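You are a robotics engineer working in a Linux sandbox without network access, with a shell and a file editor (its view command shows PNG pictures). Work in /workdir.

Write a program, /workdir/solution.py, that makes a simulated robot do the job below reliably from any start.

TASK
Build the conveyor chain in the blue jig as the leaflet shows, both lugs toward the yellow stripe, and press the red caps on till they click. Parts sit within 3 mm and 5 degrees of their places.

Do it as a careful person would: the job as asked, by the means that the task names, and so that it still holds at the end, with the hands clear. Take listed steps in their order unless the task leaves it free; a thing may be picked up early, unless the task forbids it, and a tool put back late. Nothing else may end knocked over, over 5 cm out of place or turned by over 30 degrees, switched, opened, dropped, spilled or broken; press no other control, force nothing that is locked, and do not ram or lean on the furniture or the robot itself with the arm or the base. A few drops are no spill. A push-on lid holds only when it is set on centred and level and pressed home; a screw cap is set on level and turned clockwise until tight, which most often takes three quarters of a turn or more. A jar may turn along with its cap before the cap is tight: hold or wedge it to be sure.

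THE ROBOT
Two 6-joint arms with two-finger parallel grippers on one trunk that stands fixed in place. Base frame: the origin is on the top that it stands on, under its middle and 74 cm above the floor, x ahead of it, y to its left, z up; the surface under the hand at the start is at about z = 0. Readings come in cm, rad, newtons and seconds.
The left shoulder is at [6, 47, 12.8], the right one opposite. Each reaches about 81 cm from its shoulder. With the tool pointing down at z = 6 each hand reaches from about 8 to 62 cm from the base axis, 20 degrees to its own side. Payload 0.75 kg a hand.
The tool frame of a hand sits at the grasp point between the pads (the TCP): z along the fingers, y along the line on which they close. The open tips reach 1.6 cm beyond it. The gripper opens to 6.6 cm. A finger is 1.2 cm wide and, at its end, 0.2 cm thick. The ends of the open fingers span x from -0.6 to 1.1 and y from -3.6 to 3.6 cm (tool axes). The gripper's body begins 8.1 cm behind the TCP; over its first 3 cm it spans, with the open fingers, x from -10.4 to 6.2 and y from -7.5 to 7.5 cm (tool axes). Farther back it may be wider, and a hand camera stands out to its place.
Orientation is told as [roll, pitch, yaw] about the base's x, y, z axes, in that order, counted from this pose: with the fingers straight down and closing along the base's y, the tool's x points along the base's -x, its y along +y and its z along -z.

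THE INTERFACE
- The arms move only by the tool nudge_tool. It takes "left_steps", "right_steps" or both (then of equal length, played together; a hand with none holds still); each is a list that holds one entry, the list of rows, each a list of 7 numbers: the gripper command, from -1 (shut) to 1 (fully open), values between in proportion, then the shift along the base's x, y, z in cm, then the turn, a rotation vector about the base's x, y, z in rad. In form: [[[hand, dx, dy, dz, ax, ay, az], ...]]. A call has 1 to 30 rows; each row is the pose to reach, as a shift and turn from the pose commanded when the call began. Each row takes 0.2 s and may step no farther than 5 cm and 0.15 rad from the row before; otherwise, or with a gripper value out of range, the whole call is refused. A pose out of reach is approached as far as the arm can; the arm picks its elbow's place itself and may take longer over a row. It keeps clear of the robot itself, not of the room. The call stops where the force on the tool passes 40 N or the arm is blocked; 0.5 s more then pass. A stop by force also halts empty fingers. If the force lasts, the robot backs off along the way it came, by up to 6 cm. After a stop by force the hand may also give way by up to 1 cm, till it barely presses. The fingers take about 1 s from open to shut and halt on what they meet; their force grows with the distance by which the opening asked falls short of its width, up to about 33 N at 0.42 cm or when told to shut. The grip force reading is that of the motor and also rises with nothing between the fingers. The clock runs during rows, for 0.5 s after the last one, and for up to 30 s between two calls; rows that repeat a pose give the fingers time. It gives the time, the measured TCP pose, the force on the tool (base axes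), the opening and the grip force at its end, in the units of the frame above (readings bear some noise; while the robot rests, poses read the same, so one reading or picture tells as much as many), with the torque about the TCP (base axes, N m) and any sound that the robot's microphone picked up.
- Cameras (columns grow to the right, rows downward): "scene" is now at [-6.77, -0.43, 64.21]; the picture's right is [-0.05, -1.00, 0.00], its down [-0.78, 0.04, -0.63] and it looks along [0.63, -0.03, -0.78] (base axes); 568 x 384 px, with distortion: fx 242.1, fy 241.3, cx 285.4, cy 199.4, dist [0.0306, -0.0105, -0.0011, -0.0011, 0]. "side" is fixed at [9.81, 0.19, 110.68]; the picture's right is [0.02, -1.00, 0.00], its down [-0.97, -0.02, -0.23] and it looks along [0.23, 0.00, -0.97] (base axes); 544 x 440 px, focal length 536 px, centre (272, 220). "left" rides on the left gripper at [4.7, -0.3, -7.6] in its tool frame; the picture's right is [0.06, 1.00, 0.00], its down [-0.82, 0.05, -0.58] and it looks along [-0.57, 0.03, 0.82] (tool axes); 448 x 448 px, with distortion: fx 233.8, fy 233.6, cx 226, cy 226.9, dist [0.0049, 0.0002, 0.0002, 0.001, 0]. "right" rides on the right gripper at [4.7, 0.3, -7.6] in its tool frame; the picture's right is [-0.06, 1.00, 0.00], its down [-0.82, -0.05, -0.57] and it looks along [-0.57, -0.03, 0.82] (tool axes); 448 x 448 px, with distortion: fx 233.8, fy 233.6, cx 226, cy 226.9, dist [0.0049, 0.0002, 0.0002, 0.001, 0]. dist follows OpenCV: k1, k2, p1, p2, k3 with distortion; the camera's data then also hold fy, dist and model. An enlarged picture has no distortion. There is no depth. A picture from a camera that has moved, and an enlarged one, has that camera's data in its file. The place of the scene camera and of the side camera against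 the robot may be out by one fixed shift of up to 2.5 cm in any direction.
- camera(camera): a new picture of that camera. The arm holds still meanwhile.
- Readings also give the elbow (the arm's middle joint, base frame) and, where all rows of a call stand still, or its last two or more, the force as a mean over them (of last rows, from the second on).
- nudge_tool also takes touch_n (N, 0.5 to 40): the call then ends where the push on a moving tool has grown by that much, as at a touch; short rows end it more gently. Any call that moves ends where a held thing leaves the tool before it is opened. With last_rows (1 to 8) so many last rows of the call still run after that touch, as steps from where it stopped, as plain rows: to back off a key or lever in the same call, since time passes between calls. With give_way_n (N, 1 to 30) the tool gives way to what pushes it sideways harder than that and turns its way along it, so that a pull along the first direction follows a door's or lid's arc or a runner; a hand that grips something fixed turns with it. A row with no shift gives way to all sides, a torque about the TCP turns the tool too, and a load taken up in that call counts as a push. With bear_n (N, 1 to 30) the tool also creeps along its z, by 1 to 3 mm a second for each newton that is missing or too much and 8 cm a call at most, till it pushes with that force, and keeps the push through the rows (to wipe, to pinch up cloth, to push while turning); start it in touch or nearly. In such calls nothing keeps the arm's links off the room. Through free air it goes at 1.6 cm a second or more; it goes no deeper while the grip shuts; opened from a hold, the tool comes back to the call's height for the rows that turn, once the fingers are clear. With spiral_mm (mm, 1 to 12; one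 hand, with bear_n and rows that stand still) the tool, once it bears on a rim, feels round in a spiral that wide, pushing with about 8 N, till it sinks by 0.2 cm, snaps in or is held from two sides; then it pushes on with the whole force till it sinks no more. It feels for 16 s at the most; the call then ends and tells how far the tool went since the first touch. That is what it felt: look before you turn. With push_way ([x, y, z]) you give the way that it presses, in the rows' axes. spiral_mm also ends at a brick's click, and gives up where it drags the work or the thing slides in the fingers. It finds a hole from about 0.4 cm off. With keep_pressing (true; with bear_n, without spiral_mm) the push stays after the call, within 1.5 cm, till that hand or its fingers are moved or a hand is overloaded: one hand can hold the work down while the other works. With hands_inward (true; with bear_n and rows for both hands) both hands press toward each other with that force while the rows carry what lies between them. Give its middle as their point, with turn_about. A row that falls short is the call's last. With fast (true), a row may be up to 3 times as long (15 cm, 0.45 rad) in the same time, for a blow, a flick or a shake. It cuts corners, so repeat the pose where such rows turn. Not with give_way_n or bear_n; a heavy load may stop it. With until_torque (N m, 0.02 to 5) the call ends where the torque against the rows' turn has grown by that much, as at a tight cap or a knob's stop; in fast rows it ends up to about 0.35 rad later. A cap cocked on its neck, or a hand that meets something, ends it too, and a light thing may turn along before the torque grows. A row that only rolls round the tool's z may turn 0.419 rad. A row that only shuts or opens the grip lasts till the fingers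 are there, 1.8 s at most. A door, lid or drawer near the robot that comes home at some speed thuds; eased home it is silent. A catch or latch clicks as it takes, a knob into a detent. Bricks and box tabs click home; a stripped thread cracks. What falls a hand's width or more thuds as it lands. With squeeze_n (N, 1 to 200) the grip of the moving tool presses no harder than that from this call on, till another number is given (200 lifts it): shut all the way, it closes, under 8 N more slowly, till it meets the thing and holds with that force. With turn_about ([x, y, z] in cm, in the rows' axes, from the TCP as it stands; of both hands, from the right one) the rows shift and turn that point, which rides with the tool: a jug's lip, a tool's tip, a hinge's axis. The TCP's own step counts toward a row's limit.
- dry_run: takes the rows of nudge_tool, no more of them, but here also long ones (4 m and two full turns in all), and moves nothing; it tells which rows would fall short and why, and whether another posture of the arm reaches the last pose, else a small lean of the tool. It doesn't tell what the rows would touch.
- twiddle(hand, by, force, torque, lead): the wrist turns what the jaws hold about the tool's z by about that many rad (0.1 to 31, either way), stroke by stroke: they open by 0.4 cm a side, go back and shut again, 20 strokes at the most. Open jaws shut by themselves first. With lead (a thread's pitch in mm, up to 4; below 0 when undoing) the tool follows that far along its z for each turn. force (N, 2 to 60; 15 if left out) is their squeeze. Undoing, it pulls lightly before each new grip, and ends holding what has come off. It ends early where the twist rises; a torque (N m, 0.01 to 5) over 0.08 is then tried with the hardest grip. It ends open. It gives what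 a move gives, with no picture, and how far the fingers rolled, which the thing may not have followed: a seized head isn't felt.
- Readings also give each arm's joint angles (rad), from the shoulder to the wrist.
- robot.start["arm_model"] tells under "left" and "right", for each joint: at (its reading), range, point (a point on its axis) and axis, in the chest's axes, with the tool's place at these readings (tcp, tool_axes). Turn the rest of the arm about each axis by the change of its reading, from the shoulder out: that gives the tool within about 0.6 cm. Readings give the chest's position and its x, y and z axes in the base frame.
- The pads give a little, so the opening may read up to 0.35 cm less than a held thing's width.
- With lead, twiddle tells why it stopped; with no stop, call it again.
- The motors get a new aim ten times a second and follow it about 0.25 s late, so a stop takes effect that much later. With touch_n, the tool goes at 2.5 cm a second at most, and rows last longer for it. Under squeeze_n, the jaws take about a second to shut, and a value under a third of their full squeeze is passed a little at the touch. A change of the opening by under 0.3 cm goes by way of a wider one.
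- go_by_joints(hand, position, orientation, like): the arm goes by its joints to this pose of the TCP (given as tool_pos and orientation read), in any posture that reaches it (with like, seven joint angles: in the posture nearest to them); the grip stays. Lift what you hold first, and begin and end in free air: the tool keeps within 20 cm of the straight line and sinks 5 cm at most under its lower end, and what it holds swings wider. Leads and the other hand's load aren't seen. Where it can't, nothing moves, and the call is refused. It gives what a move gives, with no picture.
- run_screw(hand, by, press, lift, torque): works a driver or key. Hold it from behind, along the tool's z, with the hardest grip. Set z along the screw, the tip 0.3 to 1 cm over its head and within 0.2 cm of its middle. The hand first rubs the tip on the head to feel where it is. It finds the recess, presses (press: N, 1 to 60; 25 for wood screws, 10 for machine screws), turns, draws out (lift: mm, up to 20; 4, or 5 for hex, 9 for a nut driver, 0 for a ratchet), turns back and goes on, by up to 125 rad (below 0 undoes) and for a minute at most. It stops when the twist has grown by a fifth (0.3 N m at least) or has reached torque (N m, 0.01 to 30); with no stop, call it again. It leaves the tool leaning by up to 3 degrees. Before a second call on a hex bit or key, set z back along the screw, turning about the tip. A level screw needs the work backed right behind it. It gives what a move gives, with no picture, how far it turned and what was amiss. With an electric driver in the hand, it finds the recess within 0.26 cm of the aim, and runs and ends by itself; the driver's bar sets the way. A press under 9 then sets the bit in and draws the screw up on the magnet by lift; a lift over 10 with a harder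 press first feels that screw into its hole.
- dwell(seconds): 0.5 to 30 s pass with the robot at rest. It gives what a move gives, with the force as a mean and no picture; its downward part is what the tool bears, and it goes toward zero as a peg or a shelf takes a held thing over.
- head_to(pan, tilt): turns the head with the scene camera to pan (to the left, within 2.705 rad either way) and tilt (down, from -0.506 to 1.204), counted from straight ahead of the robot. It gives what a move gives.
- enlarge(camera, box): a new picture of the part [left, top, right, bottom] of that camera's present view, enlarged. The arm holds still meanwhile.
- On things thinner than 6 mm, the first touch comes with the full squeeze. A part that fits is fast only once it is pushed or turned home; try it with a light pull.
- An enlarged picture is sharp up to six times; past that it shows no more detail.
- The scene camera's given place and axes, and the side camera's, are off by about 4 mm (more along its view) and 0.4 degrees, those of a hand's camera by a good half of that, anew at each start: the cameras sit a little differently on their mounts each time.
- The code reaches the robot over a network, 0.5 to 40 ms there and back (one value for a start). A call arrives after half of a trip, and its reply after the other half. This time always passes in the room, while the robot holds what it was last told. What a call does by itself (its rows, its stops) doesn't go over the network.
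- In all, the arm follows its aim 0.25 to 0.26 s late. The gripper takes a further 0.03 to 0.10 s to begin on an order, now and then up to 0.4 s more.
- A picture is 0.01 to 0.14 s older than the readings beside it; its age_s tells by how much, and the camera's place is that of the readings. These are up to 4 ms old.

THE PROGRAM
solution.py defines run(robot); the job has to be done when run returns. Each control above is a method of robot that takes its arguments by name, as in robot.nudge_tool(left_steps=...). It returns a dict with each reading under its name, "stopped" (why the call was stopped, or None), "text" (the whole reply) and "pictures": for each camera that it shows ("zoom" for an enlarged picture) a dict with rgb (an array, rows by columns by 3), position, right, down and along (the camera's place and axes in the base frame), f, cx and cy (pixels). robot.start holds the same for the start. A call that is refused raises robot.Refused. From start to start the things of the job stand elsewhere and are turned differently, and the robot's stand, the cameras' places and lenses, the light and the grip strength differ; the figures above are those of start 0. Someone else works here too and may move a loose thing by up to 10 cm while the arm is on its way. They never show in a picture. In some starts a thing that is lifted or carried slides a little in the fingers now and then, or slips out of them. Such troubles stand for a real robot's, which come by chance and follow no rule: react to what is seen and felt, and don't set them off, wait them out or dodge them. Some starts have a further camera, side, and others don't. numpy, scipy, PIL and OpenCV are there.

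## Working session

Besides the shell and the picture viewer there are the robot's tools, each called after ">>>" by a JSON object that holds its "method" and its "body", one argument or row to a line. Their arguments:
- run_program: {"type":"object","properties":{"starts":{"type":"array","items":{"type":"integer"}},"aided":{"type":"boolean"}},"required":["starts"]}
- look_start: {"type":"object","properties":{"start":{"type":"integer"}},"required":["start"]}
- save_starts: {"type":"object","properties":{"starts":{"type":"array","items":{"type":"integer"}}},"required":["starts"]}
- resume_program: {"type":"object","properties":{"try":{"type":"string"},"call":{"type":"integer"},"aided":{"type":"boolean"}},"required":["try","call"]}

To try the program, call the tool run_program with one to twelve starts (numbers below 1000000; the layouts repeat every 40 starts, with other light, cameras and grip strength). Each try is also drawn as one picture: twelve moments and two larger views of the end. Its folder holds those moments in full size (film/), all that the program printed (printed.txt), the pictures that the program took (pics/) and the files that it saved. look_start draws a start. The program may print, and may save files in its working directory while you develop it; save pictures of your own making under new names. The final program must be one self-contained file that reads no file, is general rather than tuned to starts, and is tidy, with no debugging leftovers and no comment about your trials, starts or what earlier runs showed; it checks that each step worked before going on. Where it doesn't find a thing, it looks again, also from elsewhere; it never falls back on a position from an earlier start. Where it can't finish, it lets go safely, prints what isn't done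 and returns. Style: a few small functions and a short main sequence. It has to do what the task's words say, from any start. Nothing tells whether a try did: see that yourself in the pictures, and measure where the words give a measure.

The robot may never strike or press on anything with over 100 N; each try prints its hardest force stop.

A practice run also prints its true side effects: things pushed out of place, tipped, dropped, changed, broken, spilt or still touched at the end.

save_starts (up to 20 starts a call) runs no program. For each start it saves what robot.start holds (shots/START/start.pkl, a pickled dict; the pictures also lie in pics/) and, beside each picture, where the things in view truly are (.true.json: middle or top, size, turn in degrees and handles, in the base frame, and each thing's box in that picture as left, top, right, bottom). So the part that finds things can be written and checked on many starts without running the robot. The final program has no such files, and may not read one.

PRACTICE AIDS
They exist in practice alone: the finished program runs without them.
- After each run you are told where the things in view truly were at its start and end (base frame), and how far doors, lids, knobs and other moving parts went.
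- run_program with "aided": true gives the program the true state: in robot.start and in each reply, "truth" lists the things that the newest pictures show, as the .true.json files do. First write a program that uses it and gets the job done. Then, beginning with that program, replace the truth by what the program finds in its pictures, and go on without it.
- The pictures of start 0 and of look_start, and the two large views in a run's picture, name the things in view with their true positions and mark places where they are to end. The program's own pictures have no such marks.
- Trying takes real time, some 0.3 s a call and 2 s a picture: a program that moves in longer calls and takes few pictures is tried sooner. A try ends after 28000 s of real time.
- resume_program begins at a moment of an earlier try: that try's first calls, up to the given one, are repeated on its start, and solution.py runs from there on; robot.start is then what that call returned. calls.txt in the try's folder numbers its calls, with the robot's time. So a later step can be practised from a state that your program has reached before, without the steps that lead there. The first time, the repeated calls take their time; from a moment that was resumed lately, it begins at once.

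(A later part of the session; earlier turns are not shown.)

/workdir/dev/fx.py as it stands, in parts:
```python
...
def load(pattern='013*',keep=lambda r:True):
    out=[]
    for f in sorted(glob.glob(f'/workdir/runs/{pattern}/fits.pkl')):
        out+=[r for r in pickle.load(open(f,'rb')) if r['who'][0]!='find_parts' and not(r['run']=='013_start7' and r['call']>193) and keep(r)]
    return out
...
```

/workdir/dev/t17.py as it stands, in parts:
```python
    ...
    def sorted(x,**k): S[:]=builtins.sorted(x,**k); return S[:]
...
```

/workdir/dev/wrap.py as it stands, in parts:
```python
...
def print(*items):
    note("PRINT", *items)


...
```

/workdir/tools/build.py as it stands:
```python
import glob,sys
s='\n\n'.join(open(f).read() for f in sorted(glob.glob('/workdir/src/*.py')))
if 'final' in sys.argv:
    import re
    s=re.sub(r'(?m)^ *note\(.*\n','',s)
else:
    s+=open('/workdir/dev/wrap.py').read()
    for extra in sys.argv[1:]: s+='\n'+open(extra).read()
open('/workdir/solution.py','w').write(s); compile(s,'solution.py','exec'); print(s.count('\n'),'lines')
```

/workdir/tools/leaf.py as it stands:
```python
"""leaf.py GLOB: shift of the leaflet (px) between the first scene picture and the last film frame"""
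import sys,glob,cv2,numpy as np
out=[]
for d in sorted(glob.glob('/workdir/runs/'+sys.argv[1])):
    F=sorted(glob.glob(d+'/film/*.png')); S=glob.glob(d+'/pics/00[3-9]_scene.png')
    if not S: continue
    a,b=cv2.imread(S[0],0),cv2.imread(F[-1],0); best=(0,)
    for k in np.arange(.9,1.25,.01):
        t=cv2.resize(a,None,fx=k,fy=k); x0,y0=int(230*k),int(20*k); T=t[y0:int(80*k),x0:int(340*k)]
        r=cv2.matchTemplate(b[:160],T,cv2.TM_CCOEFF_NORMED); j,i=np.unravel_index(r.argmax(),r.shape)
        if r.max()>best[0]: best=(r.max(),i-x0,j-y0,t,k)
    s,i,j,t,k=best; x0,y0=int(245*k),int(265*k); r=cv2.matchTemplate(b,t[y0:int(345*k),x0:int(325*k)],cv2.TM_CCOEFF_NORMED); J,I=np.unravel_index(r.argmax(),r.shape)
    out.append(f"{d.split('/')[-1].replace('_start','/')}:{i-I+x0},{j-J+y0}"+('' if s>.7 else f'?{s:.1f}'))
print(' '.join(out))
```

>>> {"method": "run_program", "body": {
  "starts": [174,175]
}}

```text
start 174: the program ran to its end; ended at 1100 s after 689 calls; force stops 0; side effects: none; picture: runs/024_start174/film.png
truly, at the start (base frame, cm): pin link middle [20.8, -3.5, 2.3], turned -160.0 degrees; lug plate middle [23.0, -32.0, 1.4], turned 92.0 degrees; pin link middle [23.6, 16.3, 2.3], turned 55.0 degrees; lug plate middle [26.3, -18.0, 1.4], turned -166.0 degrees; bush link middle [7.6, 11.8, 1.4], turned 168.0 degrees; inner plate middle [44.2, 35.1, 1.6], turned -83.0 degrees; bush link middle [45.1, 5.5, 1.4], turned 175.0 degrees; inner plate middle [50.2, 35.6, 1.6], turned -86.0 degrees; bush link middle [45.7, -5.0, 1.4], turned 93.0 degrees; inner plate middle [56.2, 36.2, 1.6], turned -83.0 degrees; chain roller middle [46.8, -33.0, 0.9], turned -155.0 degrees; chain roller middle [55.5, -42.6, 0.9], turned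 3.0 degrees; chain roller middle [41.2, -18.4, 0.9], turned -75.0 degrees; chain roller middle [50.5, -13.3, 0.9], turned -97.0 degrees; chain roller middle [52.6, -21.8, 0.9], turned -67.0 degrees; chain roller middle [46.6, -41.9, 0.9], turned 56.0 degrees
truly, at the end (base frame, cm): pin link middle [36.5, -2.3, 3.8], turned -90.0 degrees; lug plate middle [37.0, -2.3, 6.0], turned -90.0 degrees; pin link middle [36.5, 10.4, 3.8], turned -90.0 degrees; lug plate middle [37.0, 10.4, 6.0], turned -90.0 degrees; bush link middle [36.5, 16.6, 3.2], turned 90.0 degrees; inner plate middle [36.5, -8.6, 4.4], turned 90.0 degrees; bush link middle [36.5, 4.0, 3.3], turned -90.0 degrees; inner plate middle [36.5, 4.0, 4.4], turned -90.0 degrees; bush link middle [36.5, -8.6, 3.2], turned 90.0 degrees; inner plate middle [36.4, 16.7, 4.4], turned 90.0 degrees; chain roller middle [36.4, 0.9, 3.2], turned 115.0 degrees; chain roller middle [36.5, -11.8, 3.2], turned 33.0 degrees; chain roller middle [36.5, 13.5, 3.2], turned -151.0 degrees; chain roller middle [36.5, 19.7, 3.2], turned -68.0 degrees; chain roller middle [36.5, 7.2, 3.2], turned -53.0 degrees; chain roller middle [36.5, -5.5, 3.2], turned 176.0 degrees
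The chain is built; 4 clicks of caps were heard.

start 175: the program ran to its end; ended at 1036 s after 666 calls; force stops 0; side effects: none; picture: runs/024_start175/film.png
truly, at the start (base frame, cm): pin link middle [11.1, 21.2, 2.3], turned 156.0 degrees; lug plate middle [12.0, -20.6, 1.4], turned -125.0 degrees; pin link middle [21.2, 30.7, 2.3], turned 53.0 degrees; lug plate middle [58.2, -34.7, 1.4], turned -65.0 degrees; bush link middle [55.2, 31.6, 1.4], turned 102.0 degrees; inner plate middle [30.3, 36.8, 1.6], turned -101.0 degrees; bush link middle [23.9, 16.5, 1.4], turned 60.0 degrees; inner plate middle [36.2, 35.5, 1.6], turned -104.0 degrees; bush link middle [42.2, -3.6, 1.4], turned 24.0 degrees; inner plate middle [42.0, 34.3, 1.6], turned -101.0 degrees; chain roller middle [20.2, -27.7, 0.9], turned 106.0 degrees; chain roller middle [22.3, -8.6, 0.9], turned 125.0 degrees; chain roller middle [37.3, -39.5, 0.9], turned -84.0 degrees; chain roller middle [20.7, 8.3, 0.9], turned 85.0 degrees; chain roller middle [38.9, -18.2, 0.9], turned -59.0 degrees; chain roller middle [27.1, -28.1, 0.9], turned 137.0 degrees
truly, at the end (base frame, cm): pin link middle [31.5, -2.3, 3.8], turned -90.0 degrees; lug plate middle [32.0, 10.3, 6.0], turned -91.0 degrees; pin link middle [31.5, 10.3, 3.8], turned 90.0 degrees; lug plate middle [32.0, -2.3, 6.0], turned -90.0 degrees; bush link middle [31.5, 16.6, 3.2], turned -89.0 degrees; inner plate middle [31.5, 16.6, 4.4], turned 91.0 degrees; bush link middle [31.5, 4.0, 3.3], turned -90.0 degrees; inner plate middle [31.5, 4.0, 4.4], turned 90.0 degrees; bush link middle [31.5, -8.6, 3.2], turned 90.0 degrees; inner plate middle [31.5, -8.7, 4.4], turned -90.0 degrees; chain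 roller middle [31.5, 0.9, 3.2], turned -45.0 degrees; chain roller middle [31.6, 13.4, 3.2], turned -166.0 degrees; chain roller middle [31.6, -11.8, 3.2], turned 81.0 degrees; chain roller middle [31.4, 19.7, 3.2], turned -50.0 degrees; chain roller middle [31.5, 7.1, 3.2], turned 136.0 degrees; chain roller middle [31.6, -5.4, 3.2], turned 1.0 degrees
The chain is built; 4 clicks of caps were heard.
```

>>> {"method": "run_program", "body": {
  "starts": [20,21,22,23,24,25,26,27,28,29]
}}

```text
start 20: the program ran to its end; ended at 1315 s after 807 calls; force stops 0; side effects: none; picture: runs/025_start20/film.png
truly, at the start (base frame, cm): pin link middle [18.1, 9.1, 2.3], turned -172.0 degrees; lug plate middle [44.9, -2.0, 1.4], turned 101.0 degrees; pin link middle [17.5, 34.0, 2.3], turned 125.0 degrees; lug plate middle [56.6, -30.1, 1.4], turned 52.0 degrees; bush link middle [42.0, 14.5, 1.4], turned -97.0 degrees; inner plate middle [40.8, 40.3, 1.6], turned -118.0 degrees; bush link middle [49.6, 12.4, 1.4], turned -85.0 degrees; inner plate middle [46.0, 37.4, 1.6], turned -121.0 degrees; bush link middle [43.9, -18.0, 1.4], turned -179.0 degrees; inner plate middle [51.3, 34.5, 1.6], turned -118.0 degrees; chain roller middle [29.9, -16.7, 0.9], turned -39.0 degrees; chain roller middle [37.0, -33.6, 0.9], turned -74.0 degrees; chain roller middle [20.9, -37.7, 0.9], turned -130.0 degrees; chain roller middle [18.2, -21.6, 0.9], turned -135.0 degrees; chain roller middle [38.3, -26.8, 0.9], turned -170.0 degrees; chain roller middle [44.0, -41.5, 0.9], turned -118.0 degrees
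truly, at the end (base frame, cm): pin link middle [36.5, -2.3, 3.8], turned 90.0 degrees; lug plate middle [37.0, 10.3, 6.0], turned -91.0 degrees; pin link middle [36.5, 10.3, 3.8], turned -90.0 degrees; lug plate middle [37.0, -2.3, 6.0], turned -90.0 degrees; bush link middle [36.5, 16.6, 3.2], turned 90.0 degrees; inner plate middle [36.5, 16.6, 4.4], turned 91.0 degrees; bush link middle [36.4, 4.0, 3.3], turned -90.0 degrees; inner plate middle [36.4, 3.9, 4.4], turned 90.0 degrees; bush link middle [36.5, -8.6, 3.2], turned 90.0 degrees; inner plate middle [36.5, -8.6, 4.4], turned -90.0 degrees; chain roller middle [36.4, 19.7, 3.2], turned 171.0 degrees; chain roller middle [36.5, 0.8, 3.2], turned 180.0 degrees; chain roller middle [36.6, -5.5, 3.2], turned 95.0 degrees; chain roller middle [36.5, 13.5, 3.2], turned 45.0 degrees; chain roller middle [36.4, 7.1, 3.2], turned -149.0 degrees; chain roller middle [36.5, -11.8, 3.2], turned -40.0 degrees
Looking again, as the roller has turned too far in the fingers.
Looking again, as the roller is not seen where it should be.
The chain is built; 4 clicks of caps were heard.

start 21: the program ran to its end; ended at 1014 s after 670 calls; force stops 0; side effects: none; picture: runs/025_start21/film.png
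truly, at the start (base frame, cm): pin link middle [9.5, 7.2, 2.3], turned -140.0 degrees; lug plate middle [13.0, -30.5, 1.4], turned -85.0 degrees; pin link middle [13.0, 32.5, 2.3], turned 113.0 degrees; lug plate middle [19.2, -31.0, 1.4], turned -90.0 degrees; bush link middle [47.4, 26.9, 1.4], turned 25.0 degrees; inner plate middle [21.4, 33.3, 1.6], turned -83.0 degrees; bush link middle [29.7, -9.7, 1.4], turned 9.0 degrees; inner plate middle [27.4, 34.0, 1.6], turned -86.0 degrees; bush link middle [40.9, -29.1, 1.4], turned 104.0 degrees; inner plate middle [33.4, 34.6, 1.6], turned -83.0 degrees; chain roller middle [27.7, 6.7, 0.9], turned 151.0 degrees; chain roller middle [-7.0, -31.8, 0.9], turned -93.0 degrees; chain roller middle [-0.2, -10.0, 0.9], turned 167.0 degrees; chain roller middle [31.8, -37.4, 0.9], turned -172.0 degrees; chain roller middle [27.7, -22.8, 0.9], turned -96.0 degrees; chain roller middle [1.7, -29.9, 0.9], turned 83.0 degrees
truly, at the end (base frame, cm): pin link middle [21.5, -7.3, 3.8], turned -90.0 degrees; lug plate middle [22.0, 5.3, 6.0], turned -91.0 degrees; pin link middle [21.5, 5.3, 3.8], turned 90.0 degrees; lug plate middle [22.1, -7.3, 6.0], turned -90.0 degrees; bush link middle [21.5, 11.6, 3.2], turned -90.0 degrees; inner plate middle [21.6, -13.7, 4.4], turned 90.0 degrees; bush link middle [21.5, -1.0, 3.3], turned -90.0 degrees; inner plate middle [21.5, -1.0, 4.4], turned 90.0 degrees; bush link middle [21.5, -13.6, 3.2], turned -90.0 degrees; inner plate middle [21.5, 11.6, 4.4], turned 91.0 degrees; chain roller middle [21.5, 14.7, 3.2], turned -89.0 degrees; chain roller middle [21.5, -10.5, 3.2], turned -164.0 degrees; chain roller middle [21.6, 8.4, 3.2], turned 122.0 degrees; chain roller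 middle [21.5, -16.8, 3.2], turned 83.0 degrees; chain roller middle [21.5, 2.1, 3.2], turned -140.0 degrees; chain roller middle [21.5, -4.2, 3.2], turned -110.0 degrees
The chain is built; 4 clicks of caps were heard.

start 22: the program ran to its end; ended at 1180 s after 780 calls; force stops 0; side effects: none; picture: runs/025_start22/film.png
truly, at the start (base frame, cm): pin link middle [15.3, 2.8, 2.3], turned 175.0 degrees; lug plate middle [17.0, -31.0, 1.4], turned 30.0 degrees; pin link middle [14.9, 12.4, 2.3], turned -119.0 degrees; lug plate middle [37.1, -48.7, 1.4], turned 91.0 degrees; bush link middle [12.2, 25.9, 1.4], turned 27.0 degrees; inner plate middle [26.3, 24.0, 1.6], turned -106.0 degrees; bush link middle [35.9, 10.0, 1.4], turned -35.0 degrees; inner plate middle [32.1, 22.3, 1.6], turned -109.0 degrees; bush link middle [32.2, -23.1, 1.4], turned -86.0 degrees; inner plate middle [37.8, 20.5, 1.6], turned -106.0 degrees; chain roller middle [34.1, -3.3, 0.9], turned -165.0 degrees; chain roller middle [45.8, -39.4, 0.9], turned 35.0 degrees; chain roller middle [30.1, -34.1, 0.9], turned 68.0 degrees; chain roller middle [44.5, -31.3, 0.9], turned 17.0 degrees; chain roller middle [17.3, -4.8, 0.9], turned 78.0 degrees; chain roller middle [20.0, -51.1, 0.9], turned 154.0 degrees
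truly, at the end (base frame, cm): pin link middle [26.5, -12.3, 3.8], turned -90.0 degrees; lug plate middle [27.0, 0.4, 6.0], turned -90.0 degrees; pin link middle [26.5, 0.3, 3.8], turned 90.0 degrees; lug plate middle [27.0, -12.3, 6.0], turned -90.0 degrees; bush link middle [26.5, 6.6, 3.2], turned 90.0 degrees; inner plate middle [26.4, 6.7, 4.4], turned 90.0 degrees; bush link middle [26.5, -6.0, 3.3], turned -90.0 degrees; inner plate middle [26.4, -5.9, 4.4], turned -90.0 degrees; bush link middle [26.5, -18.6, 3.2], turned 89.0 degrees; inner plate middle [26.5, -18.6, 4.4], turned 89.0 degrees; chain roller middle [26.4, 9.8, 3.2], turned -165.0 degrees; chain roller middle [26.6, -15.4, 3.2], turned -153.0 degrees; chain roller middle [26.5, -9.1, 3.2], turned 116.0 degrees; chain roller middle [26.5, -2.8, 3.2], turned 17.0 degrees; chain roller middle [26.5, 3.5, 3.2], turned -86.0 degrees; chain roller middle [26.5, -21.7, 3.2], turned -113.0 degrees
Looking again, as the inner plate slipped out of the fingers.
The chain is built; 4 clicks of caps were heard.

start 23: the program ran to its end; ended at 1113 s after 714 calls; force stops 0; side effects: none; picture: runs/025_start23/film.png
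truly, at the start (base frame, cm): pin link middle [26.8, 11.1, 2.3], turned 25.0 degrees; lug plate middle [38.0, -32.9, 1.4], turned 6.0 degrees; pin link middle [28.8, 32.6, 2.3], turned 61.0 degrees; lug plate middle [47.0, -9.1, 1.4], turned -161.0 degrees; bush link middle [45.1, 24.3, 1.4], turned -39.0 degrees; inner plate middle [38.8, 39.1, 1.6], turned -103.0 degrees; bush link middle [43.8, -21.7, 1.4], turned -70.0 degrees; inner plate middle [44.7, 37.7, 1.6], turned -106.0 degrees; bush link middle [46.9, 2.7, 1.4], turned 117.0 degrees; inner plate middle [50.5, 36.2, 1.6], turned -103.0 degrees; chain roller middle [18.7, -28.0, 0.9], turned -176.0 degrees; chain roller middle [25.6, -44.5, 0.9], turned 175.0 degrees; chain roller middle [56.1, -28.8, 0.9], turned 106.0 degrees; chain roller middle [47.8, -41.3, 0.9], turned -135.0 degrees; chain roller middle [25.9, -9.8, 0.9], turned 19.0 degrees; chain roller middle [26.7, -26.7, 0.9], turned 130.0 degrees
truly, at the end (base frame, cm): pin link middle [36.5, -2.3, 3.8], turned -91.0 degrees; lug plate middle [37.0, -2.3, 6.0], turned -91.0 degrees; pin link middle [36.5, 10.3, 3.8], turned -90.0 degrees; lug plate middle [37.0, 10.3, 6.0], turned -90.0 degrees; bush link middle [36.5, 16.6, 3.2], turned -90.0 degrees; inner plate middle [36.5, 16.6, 4.4], turned -90.0 degrees; bush link middle [36.5, -8.6, 3.2], turned 90.0 degrees; inner plate middle [36.5, 3.9, 4.4], turned -90.0 degrees; bush link middle [36.5, 4.0, 3.3], turned 90.0 degrees; inner plate middle [36.5, -8.7, 4.4], turned -90.0 degrees; chain roller middle [36.5, 7.1, 3.2], turned -39.0 degrees; chain roller middle [36.5, -11.8, 3.2], turned 69.0 degrees; chain roller middle [36.6, 0.8, 3.2], turned -83.0 degrees; chain roller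 middle [36.5, -5.5, 3.2], turned -120.0 degrees; chain roller middle [36.5, 19.7, 3.2], turned 170.0 degrees; chain roller middle [36.5, 13.4, 3.2], turned -110.0 degrees
Looking again, as the roller slipped out of the fingers.
Looking again, as the roller is not seen where it should be.
The chain is built; 4 clicks of caps were heard.

start 24: the program ran to its end; ended at 941 s after 613 calls; force stops 0; side effects: none; picture: runs/025_start24/film.png
truly, at the start (base frame, cm): pin link middle [7.9, 26.0, 2.3], turned 122.0 degrees; lug plate middle [25.1, -28.2, 1.4], turned -85.0 degrees; pin link middle [50.1, 31.2, 2.3], turned -28.0 degrees; lug plate middle [51.9, -31.8, 1.4], turned 97.0 degrees; bush link middle [33.3, 21.4, 1.4], turned 82.0 degrees; inner plate middle [24.8, 31.9, 1.6], turned -75.0 degrees; bush link middle [38.9, 19.2, 1.4], turned 94.0 degrees; inner plate middle [30.6, 33.4, 1.6], turned -78.0 degrees; bush link middle [39.3, -7.8, 1.4], turned -71.0 degrees; inner plate middle [36.4, 34.8, 1.6], turned -75.0 degrees; chain roller middle [37.8, 7.9, 0.9], turned -34.0 degrees; chain roller middle [20.0, 2.9, 0.9], turned -179.0 degrees; chain roller middle [32.3, -30.1, 0.9], turned -157.0 degrees; chain roller middle [4.0, -19.5, 0.9], turned -61.0 degrees; chain roller middle [8.1, 6.5, 0.9], turned -81.0 degrees; chain roller middle [12.8, -11.5, 0.9], turned 110.0 degrees
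truly, at the end (base frame, cm): pin link middle [26.5, -2.3, 3.8], turned -90.0 degrees; lug plate middle [27.0, 10.3, 6.0], turned -89.0 degrees; pin link middle [26.5, 10.3, 3.8], turned 90.0 degrees; lug plate middle [27.0, -2.3, 6.0], turned -90.0 degrees; bush link middle [26.4, 16.6, 3.2], turned -91.0 degrees; inner plate middle [26.5, -8.7, 4.4], turned 90.0 degrees; bush link middle [26.5, 4.0, 3.3], turned -90.0 degrees; inner plate middle [26.5, 3.9, 4.4], turned -90.0 degrees; bush link middle [26.5, -8.6, 3.2], turned -90.0 degrees; inner plate middle [26.5, 16.6, 4.4], turned 89.0 degrees; chain roller middle [26.4, 19.7, 3.2], turned -4.0 degrees; chain roller middle [26.5, 7.1, 3.2], turned 122.0 degrees; chain roller middle [26.5, -11.8, 3.2], turned 173.0 degrees; chain roller middle [26.4, -5.5, 3.2], turned 119.0 degrees; chain roller middle [26.4, 13.4, 3.2], turned -141.0 degrees; chain roller middle [26.5, 0.8, 3.2], turned -159.0 degrees
The chain is built; 4 clicks of caps were heard.

start 25: the program ran to its end; ended at 1117 s after 707 calls; force stops 0; side effects: none; picture: runs/025_start25/film.png
truly, at the start (base frame, cm): pin link middle [12.8, 6.5, 2.3], turned -92.0 degrees; lug plate middle [13.6, -5.9, 1.4], turned 173.0 degrees; pin link middle [19.7, 19.6, 2.3], turned 69.0 degrees; lug plate middle [21.6, -19.7, 1.4], turned -39.0 degrees; bush link middle [41.2, 21.4, 1.4], turned 177.0 degrees; inner plate middle [30.8, 35.6, 1.6], turned -106.0 degrees; bush link middle [43.0, 13.5, 1.4], turned 9.0 degrees; inner plate middle [36.5, 33.9, 1.6], turned -109.0 degrees; bush link middle [43.2, -1.1, 1.4], turned -71.0 degrees; inner plate middle [42.3, 32.2, 1.6], turned -106.0 degrees; chain roller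 middle [11.7, -25.2, 0.9], turned -93.0 degrees; chain roller middle [40.8, -31.1, 0.9], turned 145.0 degrees; chain roller middle [37.1, -25.0, 0.9], turned -179.0 degrees; chain roller middle [54.4, -36.4, 0.9], turned -52.0 degrees; chain roller middle [40.2, -13.2, 0.9], turned 39.0 degrees; chain roller middle [33.7, -42.9, 0.9], turned -23.0 degrees
truly, at the end (base frame, cm): pin link middle [31.5, -2.3, 3.8], turned -90.0 degrees; lug plate middle [32.0, 10.3, 6.0], turned -90.0 degrees; pin link middle [31.5, 10.4, 3.8], turned -90.0 degrees; lug plate middle [32.0, -2.3, 6.0], turned -90.0 degrees; bush link middle [31.5, 16.6, 3.2], turned -90.0 degrees; inner plate middle [31.5, 16.7, 4.4], turned 90.0 degrees; bush link middle [31.5, 4.0, 3.3], turned -90.0 degrees; inner plate middle [31.5, 4.0, 4.4], turned 90.0 degrees; bush link middle [31.5, -8.6, 3.2], turned 90.0 degrees; inner plate middle [31.5, -8.6, 4.4], turned -90.0 degrees; chain roller middle [31.5, 7.2, 3.2], turned 55.0 degrees; chain roller middle [31.5, 0.9, 3.2], turned 26.0 degrees; chain roller middle [31.5, 13.5, 3.2], turned -134.0 degrees; chain roller middle [31.5, -5.4, 3.2], turned -36.0 degrees; chain roller middle [31.5, 19.8, 3.2], turned -36.0 degrees; chain roller middle [31.5, -11.8, 3.2], turned -37.0 degrees
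Looking again, as the bush link is not seen where it should be.
The chain is built; 4 clicks of caps were heard.

start 26: the program ran to its end; ended at 1119 s after 720 calls; force stops 0; side effects: none; picture: runs/025_start26/film.png
truly, at the start (base frame, cm): pin link middle [42.3, 8.6, 2.3], turned 80.0 degrees; lug plate middle [13.9, -26.7, 1.4], turned 44.0 degrees; pin link middle [29.7, 20.5, 2.3], turned 117.0 degrees; lug plate middle [22.8, -42.7, 1.4], turned -12.0 degrees; bush link middle [17.8, 27.2, 1.4], turned 99.0 degrees; inner plate middle [37.4, 23.3, 1.6], turned -73.0 degrees; bush link middle [28.9, -13.0, 1.4], turned -78.0 degrees; inner plate middle [43.2, 25.0, 1.6], turned -76.0 degrees; bush link middle [45.6, -3.9, 1.4], turned -131.0 degrees; inner plate middle [48.9, 26.6, 1.6], turned -73.0 degrees; chain roller middle [34.0, -29.1, 0.9], turned -178.0 degrees; chain roller middle [63.6, -43.9, 0.9], turned 98.0 degrees; chain roller middle [51.5, -29.3, 0.9], turned 39.0 degrees; chain roller middle [49.2, -36.1, 0.9], turned -106.0 degrees; chain roller middle [14.5, -16.5, 0.9], turned -52.0 degrees; chain roller middle [48.1, -51.6, 0.9], turned -10.0 degrees
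truly, at the end (base frame, cm): pin link middle [36.6, -12.2, 3.8], turned 90.0 degrees; lug plate middle [37.0, 0.3, 6.0], turned -91.0 degrees; pin link middle [36.5, 0.3, 3.8], turned -91.0 degrees; lug plate middle [37.1, -12.2, 6.0], turned -90.0 degrees; bush link middle [36.5, 6.6, 3.2], turned -90.0 degrees; inner plate middle [36.5, -18.5, 4.4], turned -91.0 degrees; bush link middle [36.5, -18.6, 3.2], turned -91.0 degrees; inner plate middle [36.5, -6.0, 4.4], turned 91.0 degrees; bush link middle [36.5, -5.9, 3.3], turned -89.0 degrees; inner plate middle [36.5, 6.6, 4.4], turned -90.0 degrees; chain roller middle [36.5, 3.5, 3.2], turned -43.0 degrees; chain roller middle [36.6, -15.4, 3.2], turned 8.0 degrees; chain roller middle [36.5, -2.8, 3.2], turned 54.0 degrees; chain roller middle [36.5, -9.1, 3.2], turned -151.0 degrees; chain roller middle [36.5, 9.7, 3.2], turned 86.0 degrees; chain roller middle [36.5, -21.7, 3.2], turned -25.0 degrees
The chain is built; 4 clicks of caps were heard.

start 27: the program ran to its end; ended at 1158 s after 750 calls; force stops 0; side effects: none; picture: runs/025_start27/film.png
truly, at the start (base frame, cm): pin link middle [15.0, -2.3, 2.3], turned 168.0 degrees; lug plate middle [15.1, -33.4, 1.4], turned -3.0 degrees; pin link middle [12.4, 11.8, 2.3], turned -149.0 degrees; lug plate middle [30.4, -37.8, 1.4], turned -67.0 degrees; bush link middle [23.6, 31.4, 1.4], turned -5.0 degrees; inner plate middle [43.4, 26.5, 1.6], turned -74.0 degrees; bush link middle [45.0, 9.4, 1.4], turned -81.0 degrees; inner plate middle [49.2, 28.0, 1.6], turned -77.0 degrees; bush link middle [28.6, -5.9, 1.4], turned -95.0 degrees; inner plate middle [55.0, 29.6, 1.6], turned -74.0 degrees; chain roller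 middle [46.6, -35.0, 0.9], turned -81.0 degrees; chain roller middle [41.4, -51.0, 0.9], turned -112.0 degrees; chain roller middle [20.8, -25.8, 0.9], turned 161.0 degrees; chain roller middle [42.3, -12.0, 0.9], turned 162.0 degrees; chain roller middle [46.1, -44.0, 0.9], turned 155.0 degrees; chain roller middle [46.9, -25.4, 0.9], turned -99.0 degrees
truly, at the end (base frame, cm): pin link middle [36.5, -12.3, 3.8], turned 89.0 degrees; lug plate middle [37.0, 0.2, 6.0], turned -91.0 degrees; pin link middle [36.5, 0.3, 3.8], turned -91.0 degrees; lug plate middle [37.1, -12.3, 6.0], turned -91.0 degrees; bush link middle [36.5, 6.6, 3.2], turned 91.0 degrees; inner plate middle [36.5, -18.6, 4.4], turned 89.0 degrees; bush link middle [36.5, -6.0, 3.3], turned -89.0 degrees; inner plate middle [36.5, -6.0, 4.4], turned -89.0 degrees; bush link middle [36.5, -18.6, 3.2], turned 90.0 degrees; inner plate middle [36.6, 6.5, 4.4], turned -89.0 degrees; chain roller middle [36.5, -9.2, 3.2], turned -114.0 degrees; chain roller middle [36.4, -21.8, 3.2], turned -126.0 degrees; chain roller middle [36.5, -2.9, 3.2], turned 56.0 degrees; chain roller middle [36.5, 9.8, 3.2], turned -93.0 degrees; chain roller middle [36.5, -15.5, 3.2], turned 125.0 degrees; chain roller middle [36.6, 3.4, 3.2], turned -73.0 degrees
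Looking again, as the pin link is not seen where it should be.
Looking again, as the inner plate slipped out of the fingers.
The chain is built; 4 clicks of caps were heard.

start 28: the program ran to its end; ended at 1310 s after 840 calls; force stops 0; side effects: none; picture: runs/025_start28/film.png
truly, at the start (base frame, cm): pin link middle [28.5, 0.0, 2.3], turned -39.0 degrees; lug plate middle [33.1, -30.8, 1.4], turned -174.0 degrees; pin link middle [17.0, 18.4, 2.3], turned -9.0 degrees; lug plate middle [44.7, -47.0, 1.4], turned -45.0 degrees; bush link middle [43.7, 22.9, 1.4], turned -102.0 degrees; inner plate middle [33.5, 36.5, 1.6], turned -62.0 degrees; bush link middle [45.8, 12.1, 1.4], turned 17.0 degrees; inner plate middle [38.9, 39.1, 1.6], turned -65.0 degrees; bush link middle [47.2, 1.8, 1.4], turned -94.0 degrees; inner plate middle [44.3, 41.8, 1.6], turned -62.0 degrees; chain roller middle [48.2, -12.3, 0.9], turned 59.0 degrees; chain roller middle [35.1, -38.7, 0.9], turned -27.0 degrees; chain roller middle [29.8, -22.9, 0.9], turned -97.0 degrees; chain roller middle [13.0, -2.6, 0.9], turned -51.0 degrees; chain roller middle [45.4, -21.0, 0.9], turned -65.0 degrees; chain roller middle [63.9, -20.9, 0.9], turned 41.0 degrees
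truly, at the end (base frame, cm): pin link middle [36.5, -2.2, 3.8], turned 89.0 degrees; lug plate middle [37.0, 10.3, 6.0], turned -90.0 degrees; pin link middle [36.5, 10.3, 3.8], turned -90.0 degrees; lug plate middle [37.0, -2.2, 6.0], turned -90.0 degrees; bush link middle [36.5, 16.6, 3.2], turned -90.0 degrees; inner plate middle [36.4, -8.6, 4.4], turned -90.0 degrees; bush link middle [36.5, 4.0, 3.3], turned -90.0 degrees; inner plate middle [36.6, 4.0, 4.4], turned -90.0 degrees; bush link middle [36.5, -8.6, 3.2], turned -90.0 degrees; inner plate middle [36.5, 16.6, 4.4], turned -90.0 degrees; chain roller middle [36.5, 13.5, 3.2], turned 89.0 degrees; chain roller middle [36.5, -11.7, 3.2], turned -42.0 degrees; chain roller middle [36.4, -5.4, 3.2], turned -11.0 degrees; chain roller middle [36.5, 19.8, 3.2], turned -156.0 degrees; chain roller middle [36.6, 0.9, 3.2], turned 86.0 degrees; chain roller middle [36.5, 7.2, 3.2], turned 27.0 degrees
Looking again, as the roller does not go in.
The chain is built; 4 clicks of caps were heard.

start 29: the program ran to its end; ended at 1292 s after 823 calls; force stops 0; side effects: none; picture: runs/025_start29/film.png
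truly, at the start (base frame, cm): pin link middle [27.2, 14.1, 2.3], turned 4.0 degrees; lug plate middle [17.2, -9.1, 1.4], turned -8.0 degrees; pin link middle [22.2, 22.8, 2.3], turned -89.0 degrees; lug plate middle [44.7, -29.2, 1.4], turned 101.0 degrees; bush link middle [46.3, 24.4, 1.4], turned -130.0 degrees; inner plate middle [32.7, 35.7, 1.6], turned -73.0 degrees; bush link middle [47.2, -2.8, 1.4], turned 127.0 degrees; inner plate middle [38.4, 37.4, 1.6], turned -76.0 degrees; bush link middle [30.3, -19.5, 1.4], turned 136.0 degrees; inner plate middle [44.2, 39.0, 1.6], turned -73.0 degrees; chain roller middle [22.5, -33.1, 0.9], turned 128.0 degrees; chain roller middle [15.3, -25.8, 0.9], turned -164.0 degrees; chain roller middle [30.7, -34.7, 0.9], turned 143.0 degrees; chain roller middle [59.8, -34.4, 0.9], turned -56.0 degrees; chain roller middle [27.5, -43.3, 0.9], turned -9.0 degrees; chain roller middle [36.9, -42.6, 0.9], turned -140.0 degrees
truly, at the end (base frame, cm): pin link middle [36.5, -2.3, 3.8], turned -90.0 degrees; lug plate middle [37.0, 10.2, 6.0], turned -91.0 degrees; pin link middle [36.5, 10.3, 3.8], turned 89.0 degrees; lug plate middle [37.0, -2.4, 6.0], turned -90.0 degrees; bush link middle [36.5, 16.6, 3.2], turned -90.0 degrees; inner plate middle [36.5, -8.6, 4.4], turned 90.0 degrees; bush link middle [36.5, 4.0, 3.3], turned 90.0 degrees; inner plate middle [36.4, 3.9, 4.4], turned 90.0 degrees; bush link middle [36.5, -8.6, 3.2], turned 90.0 degrees; inner plate middle [36.5, 16.6, 4.4], turned 91.0 degrees; chain roller middle [36.5, 13.4, 3.2], turned -9.0 degrees; chain roller middle [36.5, 19.7, 3.2], turned 45.0 degrees; chain roller middle [36.4, 0.8, 3.2], turned 37.0 degrees; chain roller middle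 [36.5, 7.2, 3.2], turned -41.0 degrees; chain roller middle [36.5, -11.8, 3.2], turned -130.0 degrees; chain roller middle [36.5, -5.5, 3.2], turned -155.0 degrees
The chain is built; 4 clicks of caps were heard.
```

```bash
cd /workdir && python tools/leaf.py '02[45]_start*'; python - <<'E'
import cv2,glob,numpy as np
T=[]
for d in sorted(glob.glob('runs/025_start*'))+sorted(glob.glob('runs/024_start*')):
    a=cv2.imread(sorted(glob.glob(d+'/film/*.png'))[-1])[70:250,190:450]
    a=cv2.resize(a,None,fx=1.6,fy=1.6,interpolation=cv2.INTER_CUBIC)
    cv2.putText(a,d.split('start')[1],(4,18),0,.6,(0,255,255),2); T.append(a)
cv2.imwrite('view/a.png',np.vstack([np.hstack(T[i:i+3]) for i in (0,3,6,9)]))
E
```

```text
024/174:0,-1 024/175:0,-1 025/20:0,0 025/21:0,0 025/22:0,-1 025/23:0,-1 025/24:0,0 025/25:0,-1 025/26:0,-1 025/27:0,0 025/28:0,-1 025/29:0,0
```

View /workdir/view/a.png

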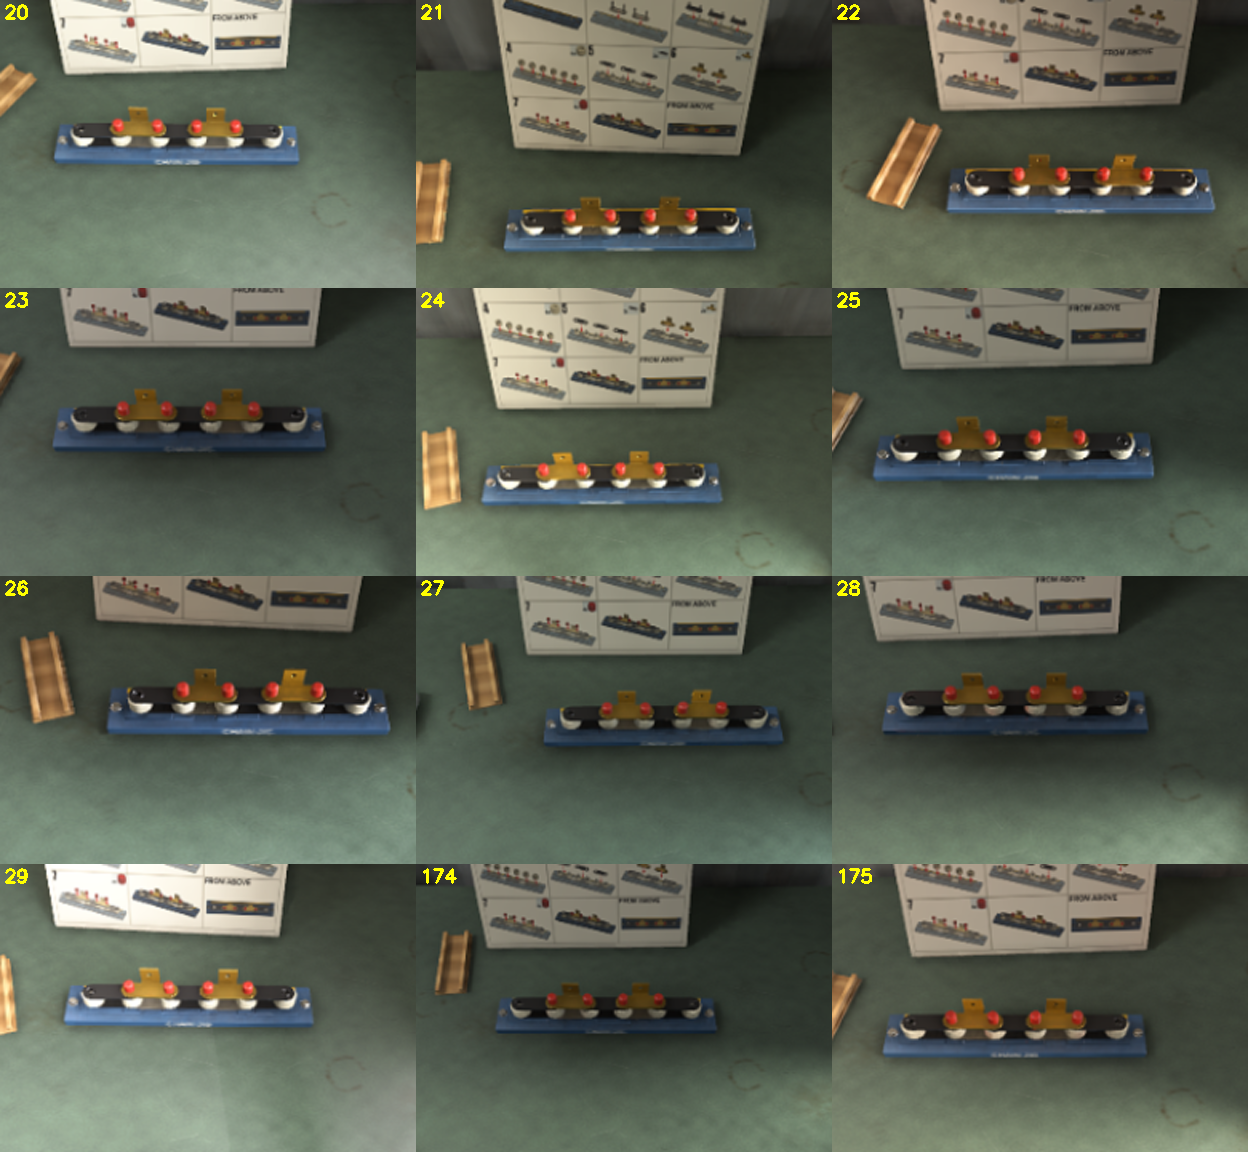

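```bash
cd /workdir && for s in 20 28 29; do grep head_to runs/025_start$s/calls.txt | tr '\n' ';'; ls runs/025_start$s/pics | grep "scene.png" | tr '\n' ' '; echo; done; python - <<'E'
import glob,json,os,cv2,numpy as np
for s,n in ((20,14),(28,30)):
    d=f'runs/025_start{s}/pics/'
    sc=sorted(int(os.path.basename(f).split('_')[0]) for f in glob.glob(d+'*_scene.png'))[2]
    Z=sorted(int(os.path.basename(f).split('_')[0]) for f in glob.glob(d+'*_zoom.png'))
    Z=[z for z in Z if z<sc][-n:]
    print(s,[(z,[round(v) for v in json.load(open(d+f'{z:03d}_zoom.json'))['position']]) for z in Z])
E
```

```text
3 6.5 s head_to;310 530.3 s head_to;425 706.5 s head_to;000_scene.png 005_scene.png 356_scene.png 476_scene.png 
3 6.4 s head_to;431 692.1 s head_to;000_scene.png 005_scene.png 482_scene.png 
3 5.9 s head_to;000_scene.png 005_scene.png 
20 [(247, [37, 24, 17]), (253, [37, 24, 14]), (261, [37, 25, 14]), (268, [18, -26, 17]), (271, [18, -26, 12]), (292, [17, 3, 16]), (295, [17, 3, 12]), (302, [36, 18, 17]), (308, [37, 18, 14]), (316, [37, 18, 14]), (322, [39, -26, 17]), (325, [38, -27, 12]), (333, [38, 8, 18]), (340, [37, 8, 16])]
28 [(240, [32, 7, 14]), (245, [9, -4, 16]), (248, [9, -3, 12]), (256, [37, 24, 17]), (265, [37, 24, 14]), (278, [37, 25, 14]), (285, [50, -12, 17]), (289, [51, -12, 12]), (315, [21, -7, 16]), (318, [21, -7, 11]), (325, [37, 18, 18]), (329, [37, 18, 14]), (338, [37, 18, 14]), (343, [62, -24, 17]), (347, [64, -23, 13]), (357, [37, 6, 18]), (367, [37, 6, 15]), (376, [37, 6, 15]), (381, [45, -22, 17]), (384, [44, -23, 12]), (396, [39, 2, 18]), (406, [39, 2, 15]), (415, [39, 2, 15]), (420, [32, -27, 17]), (423, [32, -27, 11]), (434, [37, -1, 17]), (439, [37, -1, 14]), (445, [37, -1, 15]), (455, [37, -2, 15]), (466, [37, -2, 15])]
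```

```bash
cd /workdir && python - <<'E'
import cv2,numpy as np
T=[]
for s,L in ((20,(325,333,340)),(28,(423,434,439,445,455,466))):
    for z in L:
        a=cv2.resize(cv2.imread(f'runs/025_start{s}/pics/{z:03d}_zoom.png'),(400,400),interpolation=cv2.INTER_AREA)
        cv2.putText(a,f'{s}/{z}',(4,18),0,.6,(0,255,255),2); T.append(a)
cv2.imwrite('view/a.png',np.vstack([np.hstack(T[i:i+3]) for i in (0,3,6)]))
E
```

```text
(no output)
```

View /workdir/view/a.png

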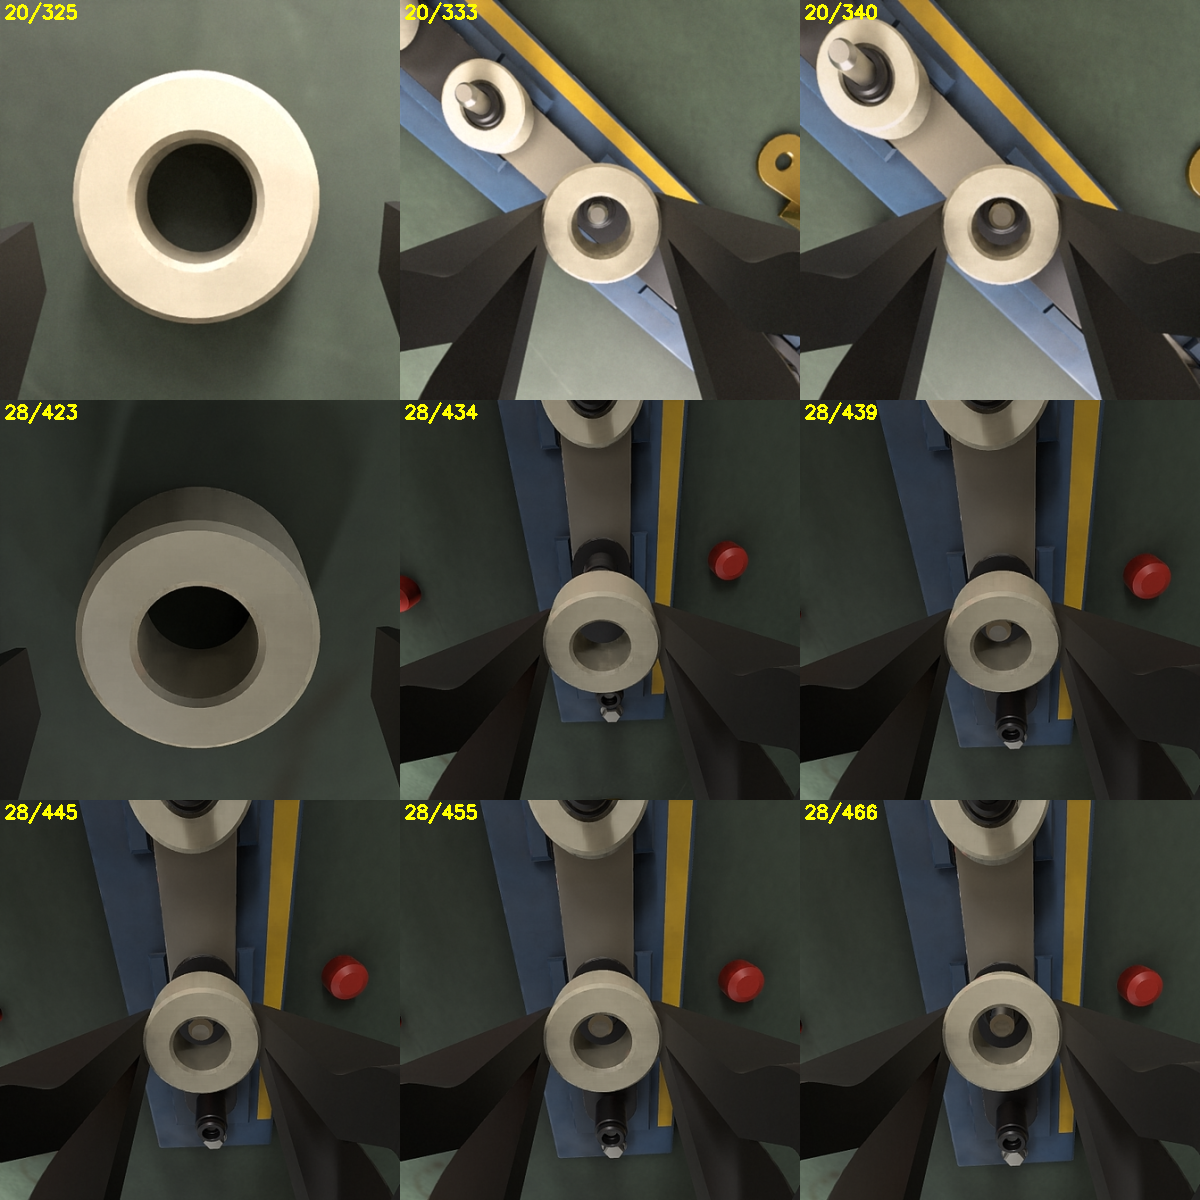

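```bash
cd /workdir && python tools/build.py
```

```text
1574 lines
```

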